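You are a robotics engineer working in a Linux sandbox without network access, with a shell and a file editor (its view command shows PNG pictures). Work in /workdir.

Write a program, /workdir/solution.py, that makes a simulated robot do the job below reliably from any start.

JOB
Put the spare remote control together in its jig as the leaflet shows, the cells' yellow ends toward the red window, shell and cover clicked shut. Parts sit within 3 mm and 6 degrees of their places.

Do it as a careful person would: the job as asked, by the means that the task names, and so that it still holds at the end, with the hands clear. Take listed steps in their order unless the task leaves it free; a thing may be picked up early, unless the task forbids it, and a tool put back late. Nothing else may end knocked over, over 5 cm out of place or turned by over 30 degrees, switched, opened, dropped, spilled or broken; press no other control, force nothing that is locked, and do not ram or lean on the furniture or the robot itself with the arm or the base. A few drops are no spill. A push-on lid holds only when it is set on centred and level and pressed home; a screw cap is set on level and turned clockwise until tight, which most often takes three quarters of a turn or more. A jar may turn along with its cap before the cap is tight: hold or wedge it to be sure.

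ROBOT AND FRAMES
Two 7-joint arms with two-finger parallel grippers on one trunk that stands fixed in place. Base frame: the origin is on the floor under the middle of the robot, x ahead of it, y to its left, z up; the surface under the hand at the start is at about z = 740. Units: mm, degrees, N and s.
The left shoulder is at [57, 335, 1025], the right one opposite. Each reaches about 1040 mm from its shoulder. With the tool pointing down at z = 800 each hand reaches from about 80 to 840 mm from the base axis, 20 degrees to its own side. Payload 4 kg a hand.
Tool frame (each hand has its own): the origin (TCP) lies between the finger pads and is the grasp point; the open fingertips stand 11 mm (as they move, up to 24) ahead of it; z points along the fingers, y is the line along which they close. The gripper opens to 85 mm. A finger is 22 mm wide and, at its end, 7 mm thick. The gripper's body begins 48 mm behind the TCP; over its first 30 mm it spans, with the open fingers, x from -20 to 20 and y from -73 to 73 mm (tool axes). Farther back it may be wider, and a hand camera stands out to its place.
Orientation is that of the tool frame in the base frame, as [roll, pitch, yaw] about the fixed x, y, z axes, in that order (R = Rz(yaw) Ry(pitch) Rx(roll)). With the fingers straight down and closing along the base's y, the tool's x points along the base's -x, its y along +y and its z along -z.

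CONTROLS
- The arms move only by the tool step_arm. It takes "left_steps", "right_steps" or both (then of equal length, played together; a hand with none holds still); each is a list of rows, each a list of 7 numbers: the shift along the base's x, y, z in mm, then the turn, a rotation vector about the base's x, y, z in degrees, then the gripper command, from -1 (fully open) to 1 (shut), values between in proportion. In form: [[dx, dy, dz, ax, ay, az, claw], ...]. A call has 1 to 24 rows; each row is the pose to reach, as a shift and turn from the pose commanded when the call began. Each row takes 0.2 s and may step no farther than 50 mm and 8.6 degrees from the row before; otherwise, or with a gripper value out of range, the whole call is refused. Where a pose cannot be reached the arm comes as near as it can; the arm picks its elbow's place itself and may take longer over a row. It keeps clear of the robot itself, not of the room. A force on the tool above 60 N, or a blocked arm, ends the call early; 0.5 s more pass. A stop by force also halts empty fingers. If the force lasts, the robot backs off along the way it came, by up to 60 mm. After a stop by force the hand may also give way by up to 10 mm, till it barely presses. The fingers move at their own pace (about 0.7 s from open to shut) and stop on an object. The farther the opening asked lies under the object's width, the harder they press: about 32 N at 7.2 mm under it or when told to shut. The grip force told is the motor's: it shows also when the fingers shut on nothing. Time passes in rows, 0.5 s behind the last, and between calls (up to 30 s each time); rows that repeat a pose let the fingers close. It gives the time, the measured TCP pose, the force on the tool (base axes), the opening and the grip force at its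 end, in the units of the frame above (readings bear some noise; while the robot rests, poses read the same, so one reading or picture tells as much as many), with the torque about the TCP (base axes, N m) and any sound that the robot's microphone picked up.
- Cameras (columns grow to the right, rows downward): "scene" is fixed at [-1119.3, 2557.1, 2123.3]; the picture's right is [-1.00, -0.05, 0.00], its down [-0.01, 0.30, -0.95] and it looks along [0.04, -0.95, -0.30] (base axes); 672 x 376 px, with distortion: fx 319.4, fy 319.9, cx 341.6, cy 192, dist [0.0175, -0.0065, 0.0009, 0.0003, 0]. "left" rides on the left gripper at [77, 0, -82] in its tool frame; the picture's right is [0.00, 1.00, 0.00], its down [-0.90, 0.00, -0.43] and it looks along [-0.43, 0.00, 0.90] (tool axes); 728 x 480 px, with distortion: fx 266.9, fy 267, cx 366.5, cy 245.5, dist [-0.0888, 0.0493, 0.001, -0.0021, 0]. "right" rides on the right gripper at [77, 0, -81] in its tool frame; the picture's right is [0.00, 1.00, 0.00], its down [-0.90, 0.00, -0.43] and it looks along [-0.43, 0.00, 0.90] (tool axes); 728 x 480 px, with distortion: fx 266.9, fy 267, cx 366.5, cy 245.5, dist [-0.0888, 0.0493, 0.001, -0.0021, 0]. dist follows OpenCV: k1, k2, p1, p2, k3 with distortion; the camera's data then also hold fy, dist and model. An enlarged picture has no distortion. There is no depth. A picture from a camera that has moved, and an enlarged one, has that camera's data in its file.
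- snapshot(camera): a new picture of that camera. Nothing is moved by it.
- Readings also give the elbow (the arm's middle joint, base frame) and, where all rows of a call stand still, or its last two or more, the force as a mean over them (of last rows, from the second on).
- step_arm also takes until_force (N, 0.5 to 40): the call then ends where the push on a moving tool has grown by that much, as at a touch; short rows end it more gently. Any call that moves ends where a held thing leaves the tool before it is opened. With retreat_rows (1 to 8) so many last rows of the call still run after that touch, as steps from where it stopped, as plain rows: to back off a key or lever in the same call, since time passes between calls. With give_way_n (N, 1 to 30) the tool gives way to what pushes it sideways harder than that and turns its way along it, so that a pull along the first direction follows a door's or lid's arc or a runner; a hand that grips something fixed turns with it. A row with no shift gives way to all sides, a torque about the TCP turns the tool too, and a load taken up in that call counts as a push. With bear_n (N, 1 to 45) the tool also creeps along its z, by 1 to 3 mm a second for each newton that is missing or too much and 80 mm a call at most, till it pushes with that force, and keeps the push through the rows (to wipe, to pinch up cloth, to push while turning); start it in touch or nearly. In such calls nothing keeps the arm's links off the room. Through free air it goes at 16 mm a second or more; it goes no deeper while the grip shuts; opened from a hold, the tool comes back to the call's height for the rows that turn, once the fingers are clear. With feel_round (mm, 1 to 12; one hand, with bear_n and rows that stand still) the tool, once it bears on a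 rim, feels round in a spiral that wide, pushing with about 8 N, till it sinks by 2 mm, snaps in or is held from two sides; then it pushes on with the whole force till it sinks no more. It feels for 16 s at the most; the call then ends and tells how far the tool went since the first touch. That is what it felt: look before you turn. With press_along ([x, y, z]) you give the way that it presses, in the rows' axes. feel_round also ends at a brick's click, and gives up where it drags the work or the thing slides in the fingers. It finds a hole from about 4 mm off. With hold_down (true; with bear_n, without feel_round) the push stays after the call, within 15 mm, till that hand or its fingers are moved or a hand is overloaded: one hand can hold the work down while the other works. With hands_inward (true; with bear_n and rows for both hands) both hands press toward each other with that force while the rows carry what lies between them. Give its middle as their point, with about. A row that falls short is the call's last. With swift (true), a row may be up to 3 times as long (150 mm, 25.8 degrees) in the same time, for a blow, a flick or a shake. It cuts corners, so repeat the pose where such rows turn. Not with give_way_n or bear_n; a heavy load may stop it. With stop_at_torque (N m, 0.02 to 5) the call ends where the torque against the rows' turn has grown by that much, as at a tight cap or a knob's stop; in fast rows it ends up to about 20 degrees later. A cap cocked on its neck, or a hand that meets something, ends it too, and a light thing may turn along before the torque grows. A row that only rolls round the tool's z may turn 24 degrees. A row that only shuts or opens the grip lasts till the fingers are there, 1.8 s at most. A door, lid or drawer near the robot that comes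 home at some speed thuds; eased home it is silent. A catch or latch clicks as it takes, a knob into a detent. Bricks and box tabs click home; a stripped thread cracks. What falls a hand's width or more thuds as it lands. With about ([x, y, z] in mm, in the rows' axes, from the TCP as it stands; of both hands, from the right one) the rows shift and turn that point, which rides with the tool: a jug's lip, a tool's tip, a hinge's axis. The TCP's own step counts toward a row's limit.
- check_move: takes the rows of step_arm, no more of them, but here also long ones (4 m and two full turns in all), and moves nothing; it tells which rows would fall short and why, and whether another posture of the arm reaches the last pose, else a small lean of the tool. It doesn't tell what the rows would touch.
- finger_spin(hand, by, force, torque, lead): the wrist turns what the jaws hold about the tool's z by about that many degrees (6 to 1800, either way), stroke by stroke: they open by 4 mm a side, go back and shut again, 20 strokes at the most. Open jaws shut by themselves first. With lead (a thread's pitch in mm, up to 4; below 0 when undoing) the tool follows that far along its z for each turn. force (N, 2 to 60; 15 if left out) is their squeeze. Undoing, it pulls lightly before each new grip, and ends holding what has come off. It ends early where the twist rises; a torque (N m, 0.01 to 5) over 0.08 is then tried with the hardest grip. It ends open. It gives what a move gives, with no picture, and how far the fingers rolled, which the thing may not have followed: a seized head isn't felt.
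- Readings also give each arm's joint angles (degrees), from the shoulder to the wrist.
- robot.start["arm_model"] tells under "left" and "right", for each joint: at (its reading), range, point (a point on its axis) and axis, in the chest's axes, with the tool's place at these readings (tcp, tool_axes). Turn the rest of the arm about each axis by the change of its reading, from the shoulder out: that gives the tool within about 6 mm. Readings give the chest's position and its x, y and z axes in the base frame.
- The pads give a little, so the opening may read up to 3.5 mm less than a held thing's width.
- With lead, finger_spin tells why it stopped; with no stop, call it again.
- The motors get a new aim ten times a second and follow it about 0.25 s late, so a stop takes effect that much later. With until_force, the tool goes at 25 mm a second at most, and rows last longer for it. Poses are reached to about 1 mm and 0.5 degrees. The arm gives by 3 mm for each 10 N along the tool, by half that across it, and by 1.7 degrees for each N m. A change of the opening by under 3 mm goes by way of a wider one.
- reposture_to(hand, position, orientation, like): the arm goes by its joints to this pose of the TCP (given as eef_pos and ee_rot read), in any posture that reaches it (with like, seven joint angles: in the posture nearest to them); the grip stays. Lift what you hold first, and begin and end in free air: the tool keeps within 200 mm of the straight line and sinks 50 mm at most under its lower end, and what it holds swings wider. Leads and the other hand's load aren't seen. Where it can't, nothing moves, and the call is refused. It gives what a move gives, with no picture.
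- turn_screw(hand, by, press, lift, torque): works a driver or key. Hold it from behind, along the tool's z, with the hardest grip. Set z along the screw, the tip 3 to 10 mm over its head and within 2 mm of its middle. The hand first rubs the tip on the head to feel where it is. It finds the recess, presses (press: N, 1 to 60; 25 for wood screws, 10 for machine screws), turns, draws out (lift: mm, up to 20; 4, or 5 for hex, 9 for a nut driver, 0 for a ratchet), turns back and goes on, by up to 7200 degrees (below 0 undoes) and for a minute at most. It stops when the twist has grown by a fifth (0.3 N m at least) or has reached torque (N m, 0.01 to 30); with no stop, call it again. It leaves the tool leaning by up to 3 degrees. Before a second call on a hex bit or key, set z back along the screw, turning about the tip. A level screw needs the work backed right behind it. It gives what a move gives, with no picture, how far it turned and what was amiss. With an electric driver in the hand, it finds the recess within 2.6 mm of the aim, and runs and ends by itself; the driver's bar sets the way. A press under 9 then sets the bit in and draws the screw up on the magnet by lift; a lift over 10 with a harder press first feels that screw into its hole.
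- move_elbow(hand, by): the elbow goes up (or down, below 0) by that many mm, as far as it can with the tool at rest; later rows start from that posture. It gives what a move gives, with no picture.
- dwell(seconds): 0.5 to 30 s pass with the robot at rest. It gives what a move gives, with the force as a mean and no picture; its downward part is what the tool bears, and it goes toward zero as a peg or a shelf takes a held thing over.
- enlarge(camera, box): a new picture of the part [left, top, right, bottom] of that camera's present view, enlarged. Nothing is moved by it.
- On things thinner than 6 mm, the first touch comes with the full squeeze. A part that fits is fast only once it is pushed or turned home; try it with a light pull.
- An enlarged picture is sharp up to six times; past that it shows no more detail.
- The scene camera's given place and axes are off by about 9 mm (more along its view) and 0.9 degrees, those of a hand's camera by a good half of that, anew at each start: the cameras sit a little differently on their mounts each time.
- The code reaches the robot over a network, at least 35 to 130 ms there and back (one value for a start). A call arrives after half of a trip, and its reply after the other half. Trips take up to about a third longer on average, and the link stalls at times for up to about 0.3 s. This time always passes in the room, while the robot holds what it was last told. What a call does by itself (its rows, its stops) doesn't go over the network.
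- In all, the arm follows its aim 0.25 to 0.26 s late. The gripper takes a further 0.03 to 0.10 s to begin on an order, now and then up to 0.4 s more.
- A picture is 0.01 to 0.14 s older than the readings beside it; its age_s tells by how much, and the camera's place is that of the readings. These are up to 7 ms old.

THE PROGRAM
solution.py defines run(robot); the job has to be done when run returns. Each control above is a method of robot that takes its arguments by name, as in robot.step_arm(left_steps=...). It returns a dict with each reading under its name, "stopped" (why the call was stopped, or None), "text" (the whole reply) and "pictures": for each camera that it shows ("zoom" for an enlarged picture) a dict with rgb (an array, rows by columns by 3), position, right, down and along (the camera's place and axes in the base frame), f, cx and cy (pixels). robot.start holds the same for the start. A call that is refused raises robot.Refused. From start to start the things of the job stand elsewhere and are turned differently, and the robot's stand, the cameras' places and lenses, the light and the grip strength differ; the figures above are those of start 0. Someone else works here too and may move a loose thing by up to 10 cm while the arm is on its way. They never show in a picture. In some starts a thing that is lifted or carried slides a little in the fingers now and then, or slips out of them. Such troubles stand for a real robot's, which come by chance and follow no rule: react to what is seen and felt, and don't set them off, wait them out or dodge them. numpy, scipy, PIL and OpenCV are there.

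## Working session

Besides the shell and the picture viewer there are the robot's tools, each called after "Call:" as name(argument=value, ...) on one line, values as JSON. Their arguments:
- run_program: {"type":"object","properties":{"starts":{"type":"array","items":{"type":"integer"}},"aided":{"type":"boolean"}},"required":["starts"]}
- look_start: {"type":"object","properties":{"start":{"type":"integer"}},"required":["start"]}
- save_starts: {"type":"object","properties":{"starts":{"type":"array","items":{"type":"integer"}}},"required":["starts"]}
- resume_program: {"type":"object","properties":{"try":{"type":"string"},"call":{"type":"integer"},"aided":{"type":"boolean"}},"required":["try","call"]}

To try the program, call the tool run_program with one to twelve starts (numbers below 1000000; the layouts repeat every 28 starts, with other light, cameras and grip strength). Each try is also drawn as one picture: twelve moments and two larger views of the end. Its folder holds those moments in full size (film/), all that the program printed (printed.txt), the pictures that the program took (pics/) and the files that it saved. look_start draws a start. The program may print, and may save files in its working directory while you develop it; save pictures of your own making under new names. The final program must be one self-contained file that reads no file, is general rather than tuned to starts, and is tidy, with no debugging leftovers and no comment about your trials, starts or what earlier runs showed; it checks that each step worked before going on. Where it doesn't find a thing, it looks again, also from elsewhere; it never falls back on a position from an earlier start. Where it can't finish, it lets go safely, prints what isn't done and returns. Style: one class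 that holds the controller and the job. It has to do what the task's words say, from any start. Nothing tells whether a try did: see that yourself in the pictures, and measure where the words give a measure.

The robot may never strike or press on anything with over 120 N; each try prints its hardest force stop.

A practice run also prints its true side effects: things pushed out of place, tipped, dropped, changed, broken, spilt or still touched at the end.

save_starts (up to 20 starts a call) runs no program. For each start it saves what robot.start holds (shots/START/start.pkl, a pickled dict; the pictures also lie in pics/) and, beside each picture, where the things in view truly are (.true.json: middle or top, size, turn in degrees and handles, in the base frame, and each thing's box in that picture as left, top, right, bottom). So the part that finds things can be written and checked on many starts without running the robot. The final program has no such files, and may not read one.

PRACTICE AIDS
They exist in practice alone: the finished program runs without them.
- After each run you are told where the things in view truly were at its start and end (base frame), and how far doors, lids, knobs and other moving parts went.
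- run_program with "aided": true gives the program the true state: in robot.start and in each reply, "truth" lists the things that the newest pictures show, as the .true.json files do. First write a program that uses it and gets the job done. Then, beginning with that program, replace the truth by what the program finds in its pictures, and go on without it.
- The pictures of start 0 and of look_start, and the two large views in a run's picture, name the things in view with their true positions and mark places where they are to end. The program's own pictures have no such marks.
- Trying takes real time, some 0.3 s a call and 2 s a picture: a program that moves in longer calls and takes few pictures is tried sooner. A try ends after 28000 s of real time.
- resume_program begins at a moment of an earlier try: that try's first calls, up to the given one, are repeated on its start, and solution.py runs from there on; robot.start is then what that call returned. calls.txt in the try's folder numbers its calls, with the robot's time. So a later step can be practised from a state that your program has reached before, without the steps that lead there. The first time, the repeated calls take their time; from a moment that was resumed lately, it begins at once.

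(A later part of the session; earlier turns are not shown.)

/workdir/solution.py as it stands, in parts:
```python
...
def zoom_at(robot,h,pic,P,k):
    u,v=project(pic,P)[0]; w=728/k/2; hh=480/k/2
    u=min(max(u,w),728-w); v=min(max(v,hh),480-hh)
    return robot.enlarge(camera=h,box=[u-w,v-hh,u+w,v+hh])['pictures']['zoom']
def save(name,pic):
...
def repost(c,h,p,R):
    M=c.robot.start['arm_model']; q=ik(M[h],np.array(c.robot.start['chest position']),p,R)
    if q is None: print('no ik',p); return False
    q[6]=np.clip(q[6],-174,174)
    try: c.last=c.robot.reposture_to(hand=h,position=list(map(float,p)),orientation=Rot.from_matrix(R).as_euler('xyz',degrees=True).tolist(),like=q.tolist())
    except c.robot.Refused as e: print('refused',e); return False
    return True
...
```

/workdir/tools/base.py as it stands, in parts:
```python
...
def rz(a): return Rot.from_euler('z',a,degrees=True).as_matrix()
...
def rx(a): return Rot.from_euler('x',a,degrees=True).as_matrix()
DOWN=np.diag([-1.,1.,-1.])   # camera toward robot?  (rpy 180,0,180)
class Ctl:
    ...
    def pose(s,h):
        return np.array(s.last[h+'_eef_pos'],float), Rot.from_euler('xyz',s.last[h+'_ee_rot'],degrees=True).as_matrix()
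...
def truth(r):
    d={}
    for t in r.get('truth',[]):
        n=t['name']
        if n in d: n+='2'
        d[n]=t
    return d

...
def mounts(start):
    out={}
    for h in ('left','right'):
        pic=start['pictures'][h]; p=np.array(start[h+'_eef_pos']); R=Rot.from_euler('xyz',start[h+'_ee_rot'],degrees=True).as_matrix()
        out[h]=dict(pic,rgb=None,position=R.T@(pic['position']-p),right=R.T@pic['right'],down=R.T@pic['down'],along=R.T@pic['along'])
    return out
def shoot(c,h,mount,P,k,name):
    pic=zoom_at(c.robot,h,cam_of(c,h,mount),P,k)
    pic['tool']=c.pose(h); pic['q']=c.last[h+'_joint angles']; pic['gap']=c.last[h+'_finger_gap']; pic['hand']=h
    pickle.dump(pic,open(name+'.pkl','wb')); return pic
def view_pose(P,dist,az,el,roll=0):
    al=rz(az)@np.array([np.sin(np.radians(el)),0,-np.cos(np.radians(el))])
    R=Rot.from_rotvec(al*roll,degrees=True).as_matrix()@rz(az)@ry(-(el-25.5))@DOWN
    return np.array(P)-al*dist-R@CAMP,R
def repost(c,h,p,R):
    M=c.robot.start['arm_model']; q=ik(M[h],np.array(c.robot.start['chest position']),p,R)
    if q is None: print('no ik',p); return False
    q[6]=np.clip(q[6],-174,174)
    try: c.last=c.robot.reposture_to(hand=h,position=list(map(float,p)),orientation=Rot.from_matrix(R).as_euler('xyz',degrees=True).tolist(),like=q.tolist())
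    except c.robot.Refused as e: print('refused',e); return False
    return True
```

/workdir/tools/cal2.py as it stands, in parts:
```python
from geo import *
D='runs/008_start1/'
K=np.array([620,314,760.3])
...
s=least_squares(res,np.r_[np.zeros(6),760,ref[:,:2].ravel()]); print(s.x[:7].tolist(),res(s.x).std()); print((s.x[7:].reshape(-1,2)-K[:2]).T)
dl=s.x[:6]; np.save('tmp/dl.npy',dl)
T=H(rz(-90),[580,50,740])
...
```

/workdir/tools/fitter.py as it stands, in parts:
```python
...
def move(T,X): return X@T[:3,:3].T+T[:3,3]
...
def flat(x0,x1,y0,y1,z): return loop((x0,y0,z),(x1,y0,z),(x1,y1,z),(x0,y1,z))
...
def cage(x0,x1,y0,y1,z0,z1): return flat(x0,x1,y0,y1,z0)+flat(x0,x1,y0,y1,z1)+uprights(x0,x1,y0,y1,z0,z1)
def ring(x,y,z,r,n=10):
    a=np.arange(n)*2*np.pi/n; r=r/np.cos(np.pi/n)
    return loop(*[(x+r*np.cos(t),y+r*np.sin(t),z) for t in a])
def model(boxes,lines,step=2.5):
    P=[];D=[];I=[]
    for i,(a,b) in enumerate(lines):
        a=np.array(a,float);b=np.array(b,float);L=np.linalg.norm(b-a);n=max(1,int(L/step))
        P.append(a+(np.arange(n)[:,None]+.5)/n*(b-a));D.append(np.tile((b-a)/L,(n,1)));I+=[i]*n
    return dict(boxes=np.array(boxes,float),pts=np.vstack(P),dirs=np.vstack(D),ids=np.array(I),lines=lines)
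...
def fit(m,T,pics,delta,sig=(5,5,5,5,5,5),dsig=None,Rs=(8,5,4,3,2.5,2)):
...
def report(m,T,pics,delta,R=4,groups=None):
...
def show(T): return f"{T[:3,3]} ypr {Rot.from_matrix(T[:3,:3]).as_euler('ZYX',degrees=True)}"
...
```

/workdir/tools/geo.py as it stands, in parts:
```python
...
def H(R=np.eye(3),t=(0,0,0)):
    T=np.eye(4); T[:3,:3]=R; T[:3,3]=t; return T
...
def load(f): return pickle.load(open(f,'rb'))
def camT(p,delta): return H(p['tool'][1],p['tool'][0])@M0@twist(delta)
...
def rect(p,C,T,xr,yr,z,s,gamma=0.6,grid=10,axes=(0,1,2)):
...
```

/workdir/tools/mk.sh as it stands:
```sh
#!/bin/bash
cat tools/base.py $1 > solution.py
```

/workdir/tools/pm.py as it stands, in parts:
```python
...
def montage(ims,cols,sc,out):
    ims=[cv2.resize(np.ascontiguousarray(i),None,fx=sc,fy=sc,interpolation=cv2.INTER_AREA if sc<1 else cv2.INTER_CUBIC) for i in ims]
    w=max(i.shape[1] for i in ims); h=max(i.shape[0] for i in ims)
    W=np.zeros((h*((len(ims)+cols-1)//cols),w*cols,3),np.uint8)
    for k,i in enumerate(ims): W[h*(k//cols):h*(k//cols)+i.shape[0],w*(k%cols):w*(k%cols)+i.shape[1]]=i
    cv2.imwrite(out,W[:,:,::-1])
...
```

View /workdir/tmp/a.png

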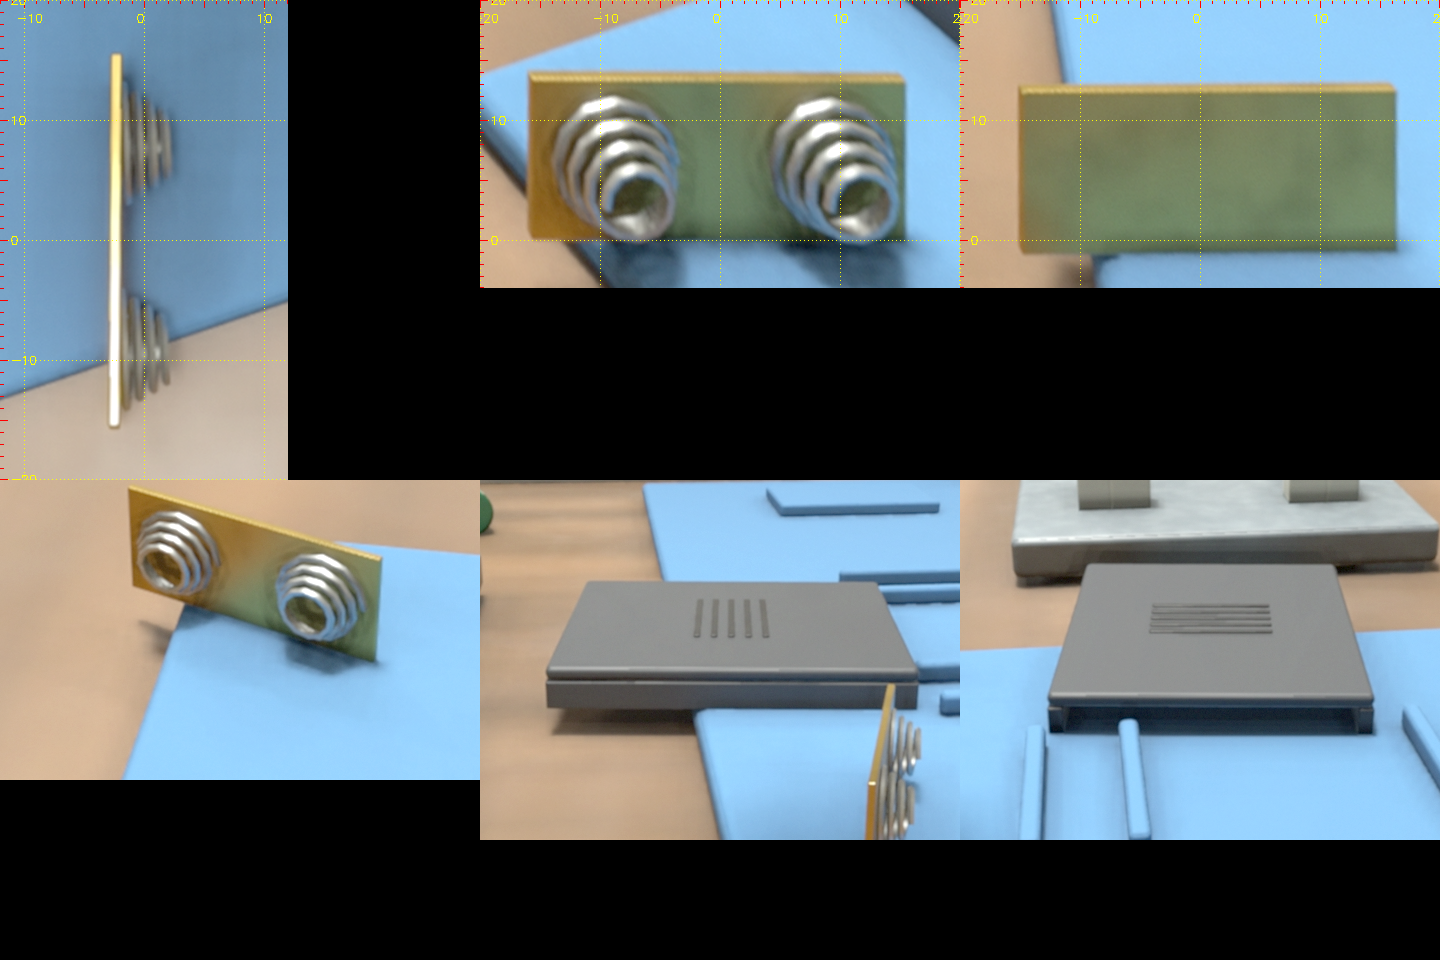

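```bash
cd /workdir && cat > tmp/j.py <<'E'
import sys; sys.path.insert(0,'tools')
from fitter import *
D='runs/008_start1/'
dl=np.load('tmp/dl.npy'); dr=np.load('tmp/dr.npy')
L=lambda *f:[load(D+x+'.pkl') for x in f]
R=lambda f,dd,*a,**k: rect(load(D+f+'.pkl'),camT(load(D+f+'.pkl'),dd),*a,**k)
print('board'); m=model([(-82.5,82.5,-22.5,22.5,0,1.6)],flat(-82.5,82.5,-22.5,22.5,1.6))
pics=L('pcb0','pcb1','pcb2')
Tb,d,info=fit(m,H(rz(-60),[760,391,744]),pics,dl,Rs=(25,20,15,10,8,5,4,3,2)); print(show(Tb),info)
m=model([(-82.5,82.5,-22.5,22.5,0,1.6),(-7,7,-6,6,1.6,13.6)],cage(-82.5,82.5,-22.5,22.5,0,1.6)+cage(-7,7,-6,6,1.6,13.6))
report(m,Tb,L('pcb0','pcb1','pcb2','pcb0_0','pcb1_0','pcb2_0'),dl,R=8)
ims=[R('pcb0',dl,Tb,(-90,90),(-27,27),1.6,8)]
print('keypad'); dots=[(x,y) for x in(-46,-28,-10,8,26,46) for y in(-14,0,14) if (x,y)!=(46,0)]
m=model([(-57.5,57.5,-21.5,21.5,6,7.5)],sum([ring(x,y,7.6,2.3) for x,y in dots],[]))
pics=L('kp0','kp1','kp2','kp3','kp4','kp5')
Tk,d,info=fit(m,H(rz(-90),[620,314,752.6]),pics,dl); print(show(Tk),info)
report(model([(-57.5,57.5,-21.5,21.5,6,7.5)],cage(-57.5,57.5,-21.5,21.5,6,7.5)),Tk,pics+L('kp5_0'),dl,R=3)
print('window'); b=(-2.5,2.5,-15,15,0,21); m=model([b],cage(*b)); pics=L('win0','win1','win2')
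Tw,d,info=fit(m,H(rz(-90),[545,-265,745]),pics,dr,Rs=(12,8,5,4,3)); print(show(Tw),info); report(m,Tw,pics,dr,R=5)
print('cover'); b=(-30,30,-26,26,0,7); m=model([b],flat(-30,30,-26,26,7)+[((-30,s*26,0),(30,s*26,0)) for s in(1,-1)]); pics=L('cv0','cv1','cv2')
Tc,d,info=fit(m,H(rz(83),[569,-119,745]),pics,dr,Rs=(12,8,5,4,3)); print(show(Tc),info); report(m,Tc,pics,dr,R=5)
a=np.zeros((480,1440,3),np.uint8)
x=R('cv0',dr,Tc,(-33,33),(-28,28),7,8); a[:x.shape[0],:x.shape[1]]=x
x=R('ce0',dr,H(rz(104),[437,-21,747]),(-29,29),(-10,10),0,14); a[:x.shape[0],560:560+x.shape[1]]=x
p=load(D+'kp5_0.pkl'); x=(255*np.clip(p['rgb']/200,0,1)**.4).astype(np.uint8)[::-1,::-1][180:380]; a[280:480,560:560+728]=x
ims.append(a); montage(ims,1,1,'tmp/a.png')
E
python3 tmp/j.py
```

```text
board
[759.53 391.48 743.32] ypr [-60.32   2.06  -2.78] {'q': 0.8694906830787659, 'rms': 0.37125227355700025, 'n': 504}
-82.5..82.5 -22.5 0 -> [-0.   0.4 -0.7] n 291 w 0.5
82.5 -22.5..22.5 0 -> [0.9 0.  0.1] n 18 w 0.8
-82.5 22.5..-22.5 0 -> [0.6 0.  0.2] n 18 w 0.7
-82.5..82.5 -22.5 1.6 -> [-0.   0.1 -0.2] n 291 w 0.8
82.5 -22.5..22.5 1.6 -> [ 0.6 -0.   1. ] n 64 w 0.7
82.5..-82.5 22.5 1.6 -> [-0.   0.7 -0.7] n 328 w 0.8
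-82.5 22.5..-22.5 1.6 -> [-0.   0.   0.2] n 54 w 0.9
-7..7 -6 1.6 -> [-0.   0.1  0.3] n 30 w 0.7
7 -6..6 1.6 -> [ 0.4 -0.   0.2] n 10 w 0.7
-7 6..-6 1.6 -> [-0.7  0.   0.9] n 16 w 0.7
-7..7 -6 13.6 -> [ 0.   0.3 -0.5] n 30 w 0.6
7 -6..6 13.6 -> [ 0.5 -0.   0.9] n 24 w 0.5
7..-7 6 13.6 -> [ 0.  -0.1 -0.4] n 30 w 0.8
-7 6..-6 13.6 -> [-0.5  0.   0.2] n 24 w 0.7
-7 -6 1.6..13.6 -> [-0.6  0.5 -0. ] n 24 w 0.7
-7 6 1.6..13.6 -> [-0.7 -0.7  0. ] n 16 w 0.4
7 -6 1.6..13.6 -> [ 0.5 -0.1  0. ] n 24 w 0.4
7 6 1.6..13.6 -> [ 0.4 -0.   0. ] n 10 w 0.6
keypad
[620.1  313.91 752.69] ypr [-90.02   0.02  -0.07] {'q': 0.9421568512916565, 'rms': 0.37681419610414896, 'n': 1020}
-57.5..57.5 -21.5 6 -> [ 0.  -0.1 -0.2] n 259 w 0.8
57.5 -21.5..21.5 6 -> [-0.4  0.  -0. ] n 34 w 1.0
57.5..-57.5 21.5 6 -> [-0.   0.1  0.3] n 138 w 1.0
-57.5 21.5..-21.5 6 -> [-0.5  0.   0.7] n 51 w 1.0
-57.5..57.5 -21.5 7.5 -> [-0.  -0.  -0.4] n 305 w 0.8
57.5 -21.5..21.5 7.5 -> [-0.4  0.  -0.2] n 102 w 0.9
57.5..-57.5 21.5 7.5 -> [-0.   0.  -0.2] n 299 w 0.9
-57.5 21.5..-21.5 7.5 -> [-0.6  0.  -0.2] n 119 w 0.9
window
[ 544.66 -264.48  744.74] ypr [-90.56   0.3    0.13] {'q': 0.4945330321788788, 'rms': 0.6687314671700259, 'n': 199}
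-2.5..2.5 -15 0 -> [ 0.  -0.  -0.4] n 6 w 0.7
2.5 -15..15 0 -> [0.1 0.  0.1] n 24 w 0.9
-2.5 15..-15 0 -> [0.4 0.  0.3] n 12 w 0.7
-2.5..2.5 -15 21 -> [ 0.  -0.1 -0.3] n 6 w 0.4
2.5 -15..15 21 -> [-0.1 -0.  -0.1] n 36 w 0.6
2.5..-2.5 15 21 -> [-0.  -0.4  0.6] n 6 w 0.6
-2.5 15..-15 21 -> [ 0.2 -0.  -0.2] n 36 w 0.6
-2.5 -15 0..21 -> [0.1 0.  0. ] n 24 w 0.8
-2.5 15 0..21 -> [-0.1  0.1 -0. ] n 9 w 0.9
2.5 -15 0..21 -> [-0.3  0.1  0. ] n 24 w 0.5
2.5 15 0..21 -> [-0.   0.2  0. ] n 16 w 0.8
cover
[ 568.71 -119.01  744.94] ypr [82.85 -0.43 -0.06] {'q': 0.7790213227272034, 'rms': 0.5219140302934625, 'n': 310}
-30..30 -26 7 -> [-0. -0.  0.] n 70 w 0.8
30 -26..26 7 -> [ 0.2  0.  -0.1] n 58 w 0.8
30..-30 26 7 -> [ 0.   0.  -0.2] n 72 w 0.8
-30 26..-26 7 -> [-0.1 -0.  -0. ] n 60 w 0.9
-30..30 26 0 -> [-0.   0.   0.2] n 49 w 0.9
-30..30 -26 0 -> [-0.  -0.7  0.2] n 1 w 0.8
```

View /workdir/tmp/a.png

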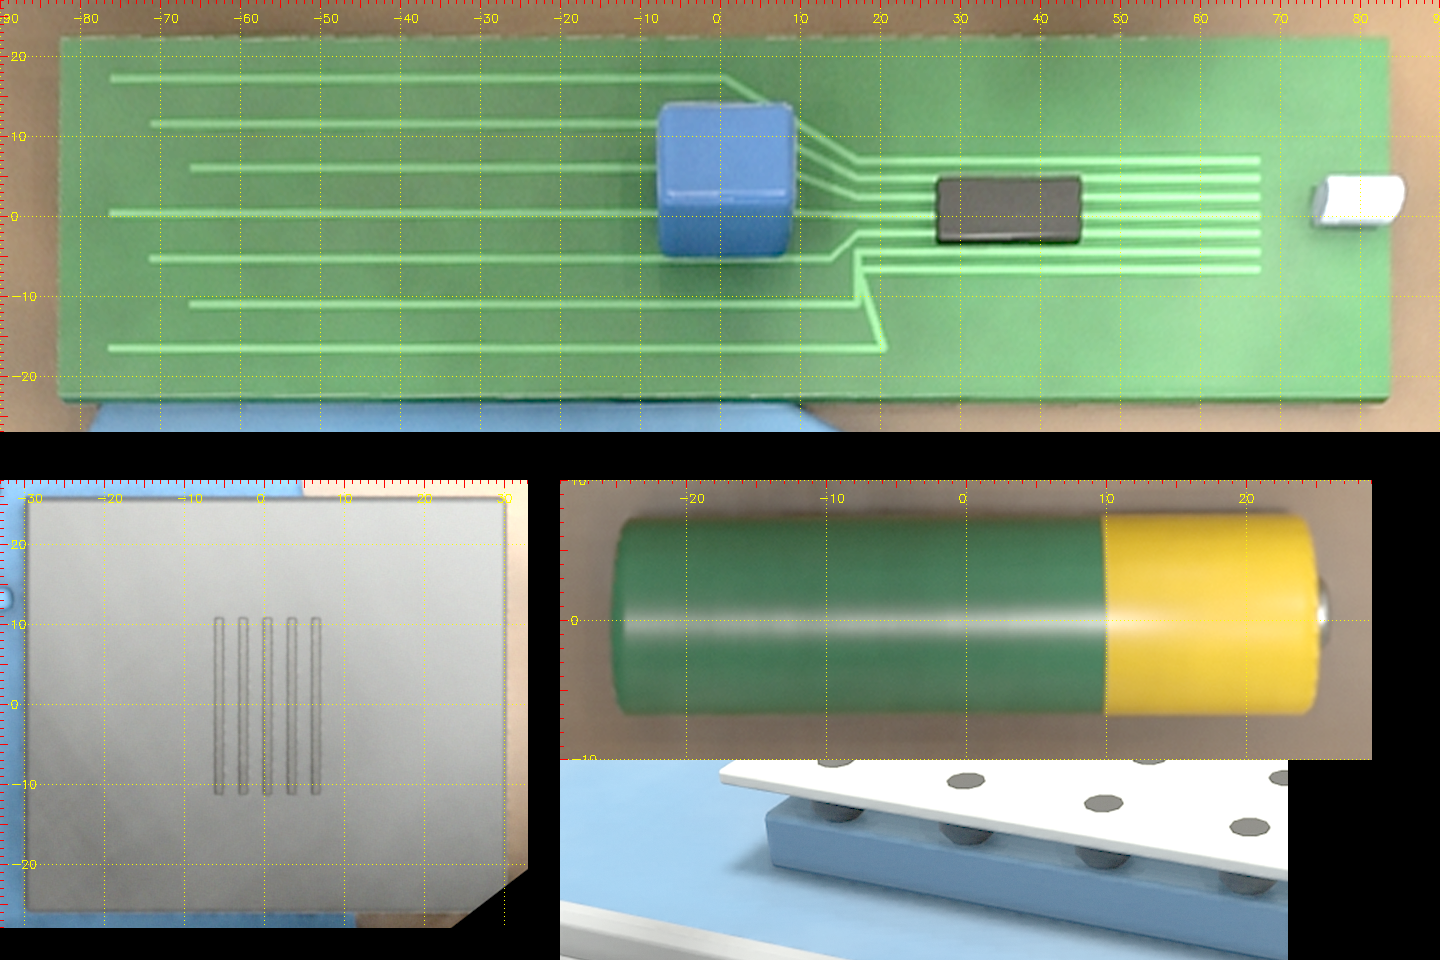

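```bash
cd /workdir && cat > tmp/e1.py <<'E'
def run(robot):
    np.set_printoptions(precision=2,suppress=True,linewidth=200)
    c=Ctl(robot); mt=mounts(robot.start); T=truth(robot.start)
    P=np.array([430,150,740.])
    repost(c,'left',P+[0,0,60],rz(180)@DOWN)
    p,R=view_pose(P+[0,0,45],260,90,70); repost(c,'right',p+[0,0,30],R)
    repost(c,'left',P+[0,0,60],rz(90)@DOWN)
    for claw in (-1,-0.7,-0.4,-0.1,0.2,0.5,0.7,0.85,1):
        c.move('left',P+[0,0,32],claw=claw,extra=3)
        r=c.last; gap=r['left_finger_gap']
        if claw in(-1,-0.4,0.7,1):
            p,R=c.pose('left'); shoot(c,'left',mt,p+R@[0,0,5],2.6 if claw<0 else 5,f'fing{claw}')
            shoot(c,'right',mt,p+[0,0,15],2.5,f'side{claw}'); pickle.dump((p,R),open(f'lp{claw}.pkl','wb'))
        c.move('left',P+[0,0,5],step=3,until_force=4)
        r=c.last; z=r['left_eef_pos'][2]; f=r['left_force']
        r=c.last=robot.dwell(seconds=0.5)
        print(claw,gap,r['left_finger_gap'],'z',z-740,f,'then',r['left_eef_pos'][2]-740,r['left_force'],r['time_s'])
    print(c.last['text'])
    c.move('left',P+[0,0,60])
E
tools/mk.sh tmp/e1.py
```

```text
(no output)
```

Call:
run_program(starts=[1], aided=true)

```text
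start 1: the program ran to its end; ended at 64 s after 39 calls; force stops 0; side effects: none; picture: runs/009_start1/film.png
truly, at the start (base frame, mm): front shell middle [540.0, 330.0, 757.0], turned -90.0 degrees; rubber keypad middle [620.0, 314.0, 757.0], turned -90.0 degrees; green circuit board middle [760.0, 391.0, 751.0], turned -60.0 degrees; red window middle [545.0, -265.0, 755.0], turned -90.0 degrees; spring contact middle [503.0, -132.0, 752.0], turned -109.0 degrees; back shell middle [741.0, -305.0, 755.0], turned 65.0 degrees; battery cell middle [437.0, -21.0, 747.0], turned 104.0 degrees; battery cell middle [714.0, -51.0, 747.0], turned 17.0 degrees; battery cover middle [569.0, -119.0, 749.0], turned 83.0 degrees; remote jig middle [580.0, 50.0, 755.0], turned -90.0 degrees; battery mat middle [620.0, -230.0, 753.0], turned -90.0 degrees; keypad mat middle [620.0, 330.0, 746.0], turned -90.0 degrees
truly, at the end (base frame, mm): front shell middle [540.0, 330.0, 757.0], turned -90.0 degrees; rubber keypad middle [620.0, 314.0, 757.0], turned -90.0 degrees; green circuit board middle [760.0, 391.0, 751.0], turned -60.0 degrees; red window middle [545.0, -265.0, 755.0], turned -90.0 degrees; spring contact middle [503.0, -132.0, 752.0], turned -109.0 degrees; back shell middle [741.0, -305.0, 755.0], turned 65.0 degrees; battery cell middle [437.0, -21.0, 747.0], turned 104.0 degrees; battery cell middle [714.0, -51.0, 747.0], turned 17.0 degrees; battery cover middle [569.0, -119.0, 749.0], turned 83.0 degrees; remote jig middle [580.0, 50.0, 755.0], turned -90.0 degrees; keypad mat middle [620.0, 330.0, 746.0], turned -90.0 degrees; battery mat middle [620.0, -230.0, 753.0], turned -90.0 degrees; remote leaflet middle [869.0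, 35.0, 873.0], turned -91.0 degrees
 asked; the commanded pose now lies on the row's line, as far along as the tool got
-0.4 59.8 59.8 z 19.0 [-0.4, 0.4, 0.5] then 19.0 [0.6, 0.8, 0.9] 39.4
STOP stopped in row 6 (left hand): the force on the tool changed by as much as was asked; the commanded pose now lies on the row's line, as far along as the tool got
-0.1 46.5 46.5 z 21.600000000000023 [-0.9, 0.1, 0.5] then 21.600000000000023 [-0.3, -0.4, 0.5] 43.5
STOP stopped in row 5 (left hand): the force on the tool changed by as much as was asked; the commanded pose now lies on the row's line, as far along as the tool got
0.2 34.5 34.5 z 23.100000000000023 [-0.7, -0.6, 0.6] then 23.200000000000045 [0.0, 0.1, 0.3] 47.5
STOP stopped in row 5 (left hand): the force on the tool changed by as much as was asked; the commanded pose now lies on the row's line, as far along as the tool got
0.5 21.6 21.6 z 24.200000000000045 [0.0, -0.8, 1.4] then 24.200000000000045 [-0.5, -0.2, 0.4] 51.4
STOP stopped in row 5 (left hand): the force on the tool changed by as much as was asked; the commanded pose now lies on the row's line, as far along as the tool got
0.7 12.5 12.5 z 24.600000000000023 [-0.5, 0.0, 1.2] then 24.600000000000023 [0.6, -0.6, -0.5] 55.4
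STOP stopped in row 5 (left hand): the force on the tool changed by as much as was asked; the commanded pose now lies on the row's line, as far along as the tool got
0.85 7.2 7.2 z 24.399999999999977 [-0.7, 0.3, 0.8] then 24.399999999999977 [0.1, -0.2, 0.6] 59.4
STOP stopped in row 4 (left hand): the force on the tool changed by as much as was asked; the commanded pose now lies on the row's line, as far along as the tool got
1 0.1 0.1 z 23.799999999999955 [-0.3, 0.9, 0.9] then 23.799999999999955 [-0.2, 0.7, -0.4] 63.4
time_s: 63.4
left_eef_pos: [429.6, 149.4, 763.8]
left_ee_rot: [-179.8, 0.0, -89.9]
left_force: [-0.2, 0.7, -0.4]
left_mean force: [0.28, 0.06, 0.24]
left_wrist_torque: [-0.02, 0.03, 0.03]
left_finger_gap: 0.1
left_finger_force: 25.8
left_joint angles: [24.5, 39.1, -2.0, 113.3, 2.9, 27.5, 61.2]
left_elbow: [300.9, 229.4, 1354.4]
right_eef_pos: [429.3, 18.4, 899.1]
right_ee_rot: [-179.8, 44.4, -90.0]
right_force: [-0.1, 0.3, 0.0]
right_mean force: [-0.21, 0.01, -0.06]
right_wrist_torque: [0.01, -0.02, -0.01]
right_finger_gap: 85.5
right_finger_force: 0.0
right_joint angles: [18.3, 31.5, -1.7, 115.5, -73.3, 42.4, -48.6]
right_elbow: [269.3, -266.5, 1382.8]
chest position: [0.0, -0.1, 1025.1]
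chest axes: [[1.0, 0.0, 0.0], [0.0, 1.0, 0.0], [0.0, 0.0, 1.0]]
```

```bash
cd /workdir && grep -v STOP runs/009_start1/printed.txt | head -3; cat > tmp/j.py <<'E'
import sys; sys.path.insert(0,'tools')
from fitter import *
D='runs/009_start1/'
dl=np.load('tmp/dl.npy'); dr=np.load('tmp/dr.npy')
ims=[]
for cl in (-1,0.7):
    p=load(D+f'fing{cl}.pkl'); T=H(p['tool'][1],p['tool'][0]); ims.append((255*np.clip(p['rgb']/np.percentile(p['rgb'],70),0,1)**.6).astype(np.uint8)[::-1,::-1])
for cl in (-0.4,0.7):
    p=load(D+f'side{cl}.pkl'); t,R=load(D+f'lp{cl}.pkl'); T=H(R,t)
    ims.append(rect(p,camT(p,dr),T@H(rx(180)),(-72,72),(-30,65),11,5,axes=(1,2,0),gamma=.5))
montage(ims,2,1,'tmp/a.png')
E
python3 tmp/j.py
```

```text
-1 85.3 85.3 z 10.899999999999977 [-1.0, -0.2, 0.4] then 11.0 [0.5, -0.2, 0.6] 30.3
-0.7 72.4 72.4 z 15.700000000000045 [-0.4, -0.1, 1.0] then 15.700000000000045 [-0.7, 0.6, 0.5] 35.0
-0.4 59.8 59.8 z 19.0 [-0.4, 0.4, 0.5] then 19.0 [0.6, 0.8, 0.9] 39.4
```

View /workdir/tmp/a.png

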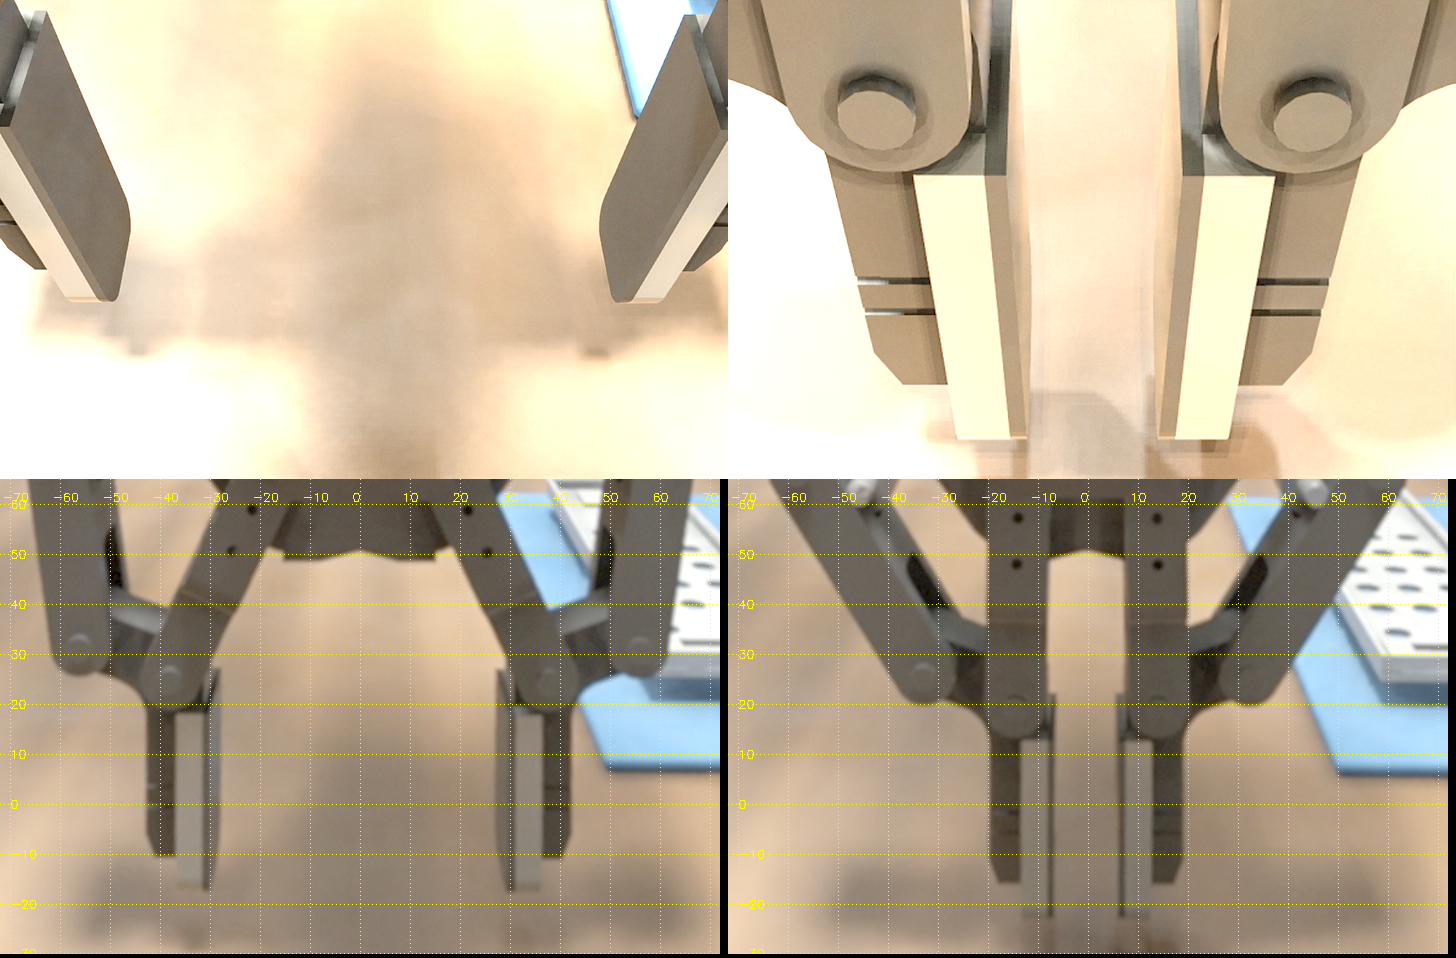

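```bash
cd /workdir && mkdir -p src && cat > src/a_head.py <<'E'
"""Puts the spare remote control together in its jig.

Poses are 4 x 4 matrices, lengths are mm and angles are degrees. Each thing has its own frame:
x runs toward the window end, z is up, and the origin lies in the middle of its underside
(for a cell, on its axis). Things are found by colour and then measured by fitting their edges.
"""
from types import SimpleNamespace

import cv2
import numpy as np
from numpy.linalg import inv, norm
from scipy.optimize import least_squares
from scipy.spatial.transform import Rotation


def frame(at=(0, 0, 0), yaw=0.0, pitch=0.0, roll=0.0):
    pose = np.eye(4)
    pose[:3, :3] = Rotation.from_euler("xyz", (roll, pitch, yaw), degrees=True).as_matrix()
    pose[:3, 3] = at
    return pose


def twist(step):
    """The pose that a shift and a rotation vector (six numbers) lead to."""
    pose = np.eye(4)
    pose[:3, :3] = cv2.Rodrigues(np.radians(np.asarray(step[3:], float)))[0]
    pose[:3, 3] = step[:3]
    return pose


def untwist(pose):
    return np.r_[pose[:3, 3], Rotation.from_matrix(pose[:3, :3]).as_rotvec(degrees=True)]


def apply(pose, points):
    return np.asarray(points, float) @ pose[:3, :3].T + pose[:3, 3]


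def raised(pose, height):
    return frame((0, 0, height)) @ pose


def heading(vector):
    return np.degrees(np.arctan2(vector[1], vector[0]))


def angle_about(axis, first, second):
    return np.degrees(np.arctan2(axis @ np.cross(first, second), first @ second))


def tilt_of(pose):
    return np.degrees(np.arccos(np.clip(pose[2, 2], -1, 1)))


def loop(*corners):
    return list(zip(corners, corners[1:] + corners[:1]))


def flat(x0, x1, y0, y1, z):
    return loop((x0, y0, z), (x1, y0, z), (x1, y1, z), (x0, y1, z))


def cage(x0, x1, y0, y1, z0, z1):
    posts = [((x, y, z0), (x, y, z1)) for x in (x0, x1) for y in (y0, y1)]
    return flat(x0, x1, y0, y1, z0) + flat(x0, x1, y0, y1, z1) + posts


def ring(x, y, z, radius):
    outer = radius / np.cos(np.pi / 10)
    return loop(*[(x + outer * np.cos(a), y + outer * np.sin(a), z) for a in np.arange(10) * np.pi / 5])


def both_sides(lines, axis=1):
    """These lines and their mirror images across one axis."""
    flip = np.where(np.arange(3) == axis, -1, 1)
    return lines + [(flip * a, flip * b) for a, b in lines]


def both_boxes(boxes, axis=1):
    mirrored = np.array(boxes, float)
    mirrored[:, 2 * axis:2 * axis + 2] = -mirrored[:, 2 * axis:2 * axis + 2][:, ::-1]
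    return list(boxes) + mirrored.tolist()


def shape(boxes, lines, step=2.5, **more):
    """A thing's model: solid boxes (x0, x1, y0, y1, z0, z1) and points along its visible edges."""
    points, ways = [], []
    for a, b in np.array(lines, float):
        count = max(1, int(norm(b - a) / step))
        points.append(a + (np.arange(count)[:, None] + 0.5) / count * (b - a))
        ways.append(np.tile((b - a) / norm(b - a), (count, 1)))
    boxes = np.array(boxes, float)
    return SimpleNamespace(boxes=boxes, points=np.vstack(points), ways=np.vstack(ways),
                           low=boxes[:, 0::2].min(0), high=boxes[:, 1::2].max(0), **more)


E
cat > src/c_motion.py <<'E'
class Setback(Exception):
    """A step did not go as planned and has to be tried again."""


class RemoteAssembly:
    """Controls the two arms and does the job."""

    def __init__(self, robot):
        self.robot = robot
        self.now = robot.start
        self.claw = dict.fromkeys(HANDS, -1.0)
        self.table = TABLE_HEIGHT
        self.lens, self.mount, self.arm = {}, {}, {}
        for hand in HANDS:
            picture = robot.start["pictures"][hand]
            camera = frame(picture["position"])
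            axes = np.column_stack([picture["right"], picture["down"], picture["along"]])
            camera[:3, :3] = Rotation.from_matrix(axes).as_matrix()
            self.mount[hand] = inv(self.tool(hand)) @ camera
            self.lens[hand] = picture
            model = robot.start["arm_model"][hand]
            joints = np.array(model["point"])
            self.arm[hand] = SimpleNamespace(
                shoulder=np.r_[joints[0, :2], joints[1, 2]] + robot.start["chest position"],
                upper=norm(joints[3] - joints[1]), fore=norm(joints[5] - joints[3]),
                wrist=norm(model["tcp"] - joints[5]), sense=-np.sign(model["axis"][0][2]))
        self.active = None
        self.jig = {}       # the jig's pose as each hand measures it
        self.loose = {}     # poses of the things that lie about
        self.fitted = {}    # poses of the parts that are in place, in the jig's frame
        self.held = None

    # ------------------------------------------------------------------ moving

    def tool(self, hand):
        roll, pitch, yaw = self.now[hand + "_ee_rot"]
        return frame(self.now[hand + "_eef_pos"], yaw, pitch, roll)

    def gap(self, hand):
        return self.now[hand + "_finger_gap"]

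    @staticmethod
    def tip(gap):
        """How far the fingertips stand ahead of the TCP at this opening."""
        return np.sqrt(57.15 ** 2 - (gap / 2 - 5.4) ** 2) - 32.6

    def posture(self, hand, pose):
        """Joint angles that reach the pose with the elbow up, and the length the arm has to spare."""
        arm, along = self.arm[hand], pose[:3, 2]
        wrist = pose[:3, 3] - arm.wrist * along - arm.shoulder
        spare = arm.upper + arm.fore - norm(wrist)
        span = min(norm(wrist), arm.upper + arm.fore - 0.1)
        bend = np.arccos((span ** 2 - arm.upper ** 2 - arm.fore ** 2) / (2 * arm.upper * arm.fore))
        lift = np.arccos(wrist[2] / norm(wrist)) - np.arcsin(arm.fore * np.sin(bend) / span)
        out = np.r_[wrist[:2], 0] / norm(wrist[:2])
        forearm = np.sin(lift + bend) * out + np.cos(lift + bend) * UP
        hinge = np.cross(forearm, along)
        return np.array([
            -arm.sense * heading(out), np.degrees(lift), 0, np.degrees(bend),
            arm.sense * angle_about(forearm, np.cross(UP, out), hinge),
            np.degrees(np.arccos(np.clip(forearm @ along, -1, 1))),
            arm.sense * angle_about(along, -hinge, pose[:3, 1])]), spare

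    def reaches(self, hand, *poses):
        for pose in poses:
            angles, spare = self.posture(hand, pose)
            if (spare < 9 or angles[3] > 135 or abs(angles[4]) > 70 or not 14 < angles[5] < 108
                    or abs(angles[6]) > 158):
                return False
        return True

    def line(self, hand, start, goal, stride):
        """Poses along a straight line, rolling the way round that the wrist allows."""
        lean = np.cross(start[:3, 2], goal[:3, 2])
        lean *= np.degrees(np.arctan2(norm(lean), start[:3, 2] @ goal[:3, 2])) / (norm(lean) + 1e-12)
        leaned = twist(np.r_[0, 0, 0, lean])[:3, :3] @ start[:3, 0]
        roll = angle_about(goal[:3, 2], leaned, goal[:3, 0])
        wrist_turn = self.posture(hand, goal)[0][6] - self.posture(hand, start)[0][6]
        roll += 360 * round((self.arm[hand].sense * wrist_turn - roll) / 360)
        shift = goal[:3, 3] - start[:3, 3]
        count = int(max(norm(shift) / stride, np.hypot(roll, norm(lean)) / 8.2)) + 1
        poses = []
        for part in np.arange(1, count + 1) / count:
            pose = twist(np.r_[0, 0, 0, lean * part]) @ start @ frame(yaw=roll * part)
            pose[:3, 3] = start[:3, 3] + shift * part
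            poses.append(pose)
        return poses

    def step(self, hand, rows, **options):
        """Plays rows of shifts and turns. Tells whether they were ended by the touch asked for."""
        rows = [[*map(float, row), self.claw[hand]] for row in rows]
        self.now = self.robot.step_arm(**{hand + "_steps": rows}, **options)
        stopped = self.now["stopped"]
        if stopped and not (options and "as much as was asked" in stopped):
            raise Setback(stopped)
        return bool(stopped)

    def glide(self, hand, *goals, stride=45.0, **options):
        """Moves through these poses in straight lines."""
        poses = [self.tool(hand)]
        for goal in goals:
            poses += self.line(hand, poses[-1], goal, stride)
        for first in range(0, len(poses) - 1, 24):
            base = poses[first]
            rows = [np.r_[pose[:3, 3] - base[:3, 3], untwist(pose @ inv(base))[3:]]
                    for pose in poses[first + 1:first + 25]]
            if self.step(hand, rows, **options):
                return True
        return False

    def repose(self, hand, pose):
        """Goes to the pose by the joints, ending with the elbow up."""
        orientation = Rotation.from_matrix(pose[:3, :3]).as_euler("xyz", degrees=True)
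        self.now = self.robot.reposture_to(hand=hand, position=pose[:3, 3].tolist(),
                                           orientation=orientation.tolist(),
                                           like=self.posture(hand, pose)[0].tolist())

    def set_gap(self, hand, gap, wait=3):
        self.claw[hand] = float(np.clip(1 - gap / 42.5, -1, 1))
        if wait:
            self.step(hand, [np.zeros(6)] * wait)

    def within_reach(self, hand, pose):
        """The pose, drawn in toward the shoulder as far as the arm needs."""
        inward = np.r_[(self.arm[hand].shoulder - pose[:3, 3])[:2], 0]
        while self.posture(hand, pose)[1] < 6:
            pose = frame(2 * inward / norm(inward)) @ pose
        return pose

    def travel(self, hand, goal, height=SAFE_HEIGHT):
        """Goes to the pose by way of a safe height."""
        self.use(hand)
        start = self.tool(hand)
        way = []
        if norm(goal[:2, 3] - start[:2, 3]) > 5 or norm(untwist(inv(start) @ goal)[3:]) > 5:
            way = [self.within_reach(hand, raised(pose, self.table + height - pose[2, 3]))
                   for pose in (start, goal) if pose[2, 3] < self.table + height]
        self.glide(hand, *way, goal)
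        if not self.held and abs(self.now[hand + "_joint angles"][2]) > 45:
            self.lower_swivel(hand)

    def lower_swivel(self, hand):
        """Brings an elbow that has drifted to the side up again."""
        pose = self.tool(hand)
        self.now = self.robot.move_elbow(hand=hand, by=60)
        self.glide(hand, pose)

    def rest_pose(self, hand):
        side = np.sign(self.arm[hand].shoulder[1])
        return frame((400, side * 480, self.table + 200), -90) @ DOWN

    def use(self, hand):
        """Makes room for this hand by parking the other."""
        other, self.active = self.active, hand
        if other not in (None, hand):
            start = self.tool(other)
            lifted = raised(start, max(0, self.table + SAFE_HEIGHT - start[2, 3]))
            self.glide(other, self.within_reach(other, lifted), self.rest_pose(other))

    # ------------------------------------------------------------------ taking pictures

    def shoot(self, hand, points=None, box=None):
        """An enlarged picture from a hand's camera that takes in these points."""
        lens, tool = self.lens[hand], self.tool(hand)
        size = np.array(lens["rgb"].shape[1::-1], float)
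        if box is None:
            local = apply(inv(tool @ self.mount[hand]), points)
            rays = local[:, :2] / np.maximum(local[:, 2:], 20)
            pixels = np.clip(rays * lens["f"] + (lens["cx"], lens["cy"]), 0, size)
            half = size * np.clip((np.ptp(pixels, axis=0) / size).max(), 1 / 6, 0.8) / 2
            middle = np.clip((pixels.min(0) + pixels.max(0)) / 2, half, size - half)
            box = np.r_[middle - half, middle + half]
        zoom = self.robot.enlarge(camera=hand, box=[float(side) for side in box])["pictures"]["zoom"]
        return SimpleNamespace(hand=hand, tool=tool, gap=self.gap(hand), f=zoom["f"],
                               centre=np.array([zoom["cx"], zoom["cy"]]),
                               image=cv2.GaussianBlur(zoom["rgb"].astype(np.float32), (0, 0), 0.8))

    def view_pose(self, hand, point, distance, azimuth, lean):
        """The tool pose from which the camera looks at the point along this heading.

        The tool leans by so much away from the shoulder.
        """
        out = heading(point - self.arm[hand].shoulder)
        pose = frame(yaw=out, pitch=-lean) @ frame(yaw=azimuth - out) @ DOWN
        pose[:3, 3] = point - apply(pose @ self.mount[hand], (0, 0, distance))
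        return pose

    def sweep(self, hand, x, ys, yaw):
        """Pictures of the bench from above."""
        pictures = []
        size = np.array(self.lens[hand]["rgb"].shape[1::-1])
        for y in ys:
            pose = self.within_reach(hand, frame((x, y, self.table + 250), yaw) @ DOWN)
            self.travel(hand, pose)
            pictures.append(self.shoot(hand, box=np.tile(size, 2) * (0.13, 0.03, 0.87, 0.77)))
        return pictures

E
cat > src/b_data.py <<'E'
HANDS = ("left", "right")
UP = np.array([0.0, 0.0, 1.0])
DOWN = frame(pitch=180)     # the tool pointing down, with its camera on the -x side
TABLE_HEIGHT = 740.0        # roughly; it is measured by touch
SAFE_HEIGHT = 95.0          # of an empty hand's TCP over the table


E
cat > src/dev0.py <<'E'

import pickle, time
def dump(name, pics):
    pickle.dump([dict(vars(p), image=np.clip(p.image+.5,0,255).astype(np.uint8)) for p in pics], open(name+'.pkl','wb'))
def truth(r):
    d={}
    for t in r.get('truth',[]):
        n=t['name']
        if n in d: n+='2'
        d[n]=t
    return d
def run(robot):
    np.set_printoptions(precision=1,suppress=True,linewidth=200)
    t0=time.time()
    c=RemoteAssembly(robot); pics=[]
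    for h in ('right','left'): c.repose(h,c.rest_pose(h))
    pics+=c.sweep('left',650,(540,340,140),-90)
    pics+=c.sweep('right',650,(-500,-280,-60),-90)
    dump('survey',pics)
    pickle.dump(c.mount,open('mount.pkl','wb'))
    print(c.now['time_s'],time.time()-t0)
E
cat > tools/mk.sh <<'E'
#!/bin/bash
cd /workdir; cat src/[a-h]_*.py $1 > solution.py; python3 -m py_compile solution.py
E
tools/mk.sh src/dev0.py
```

```text
(no output)
```

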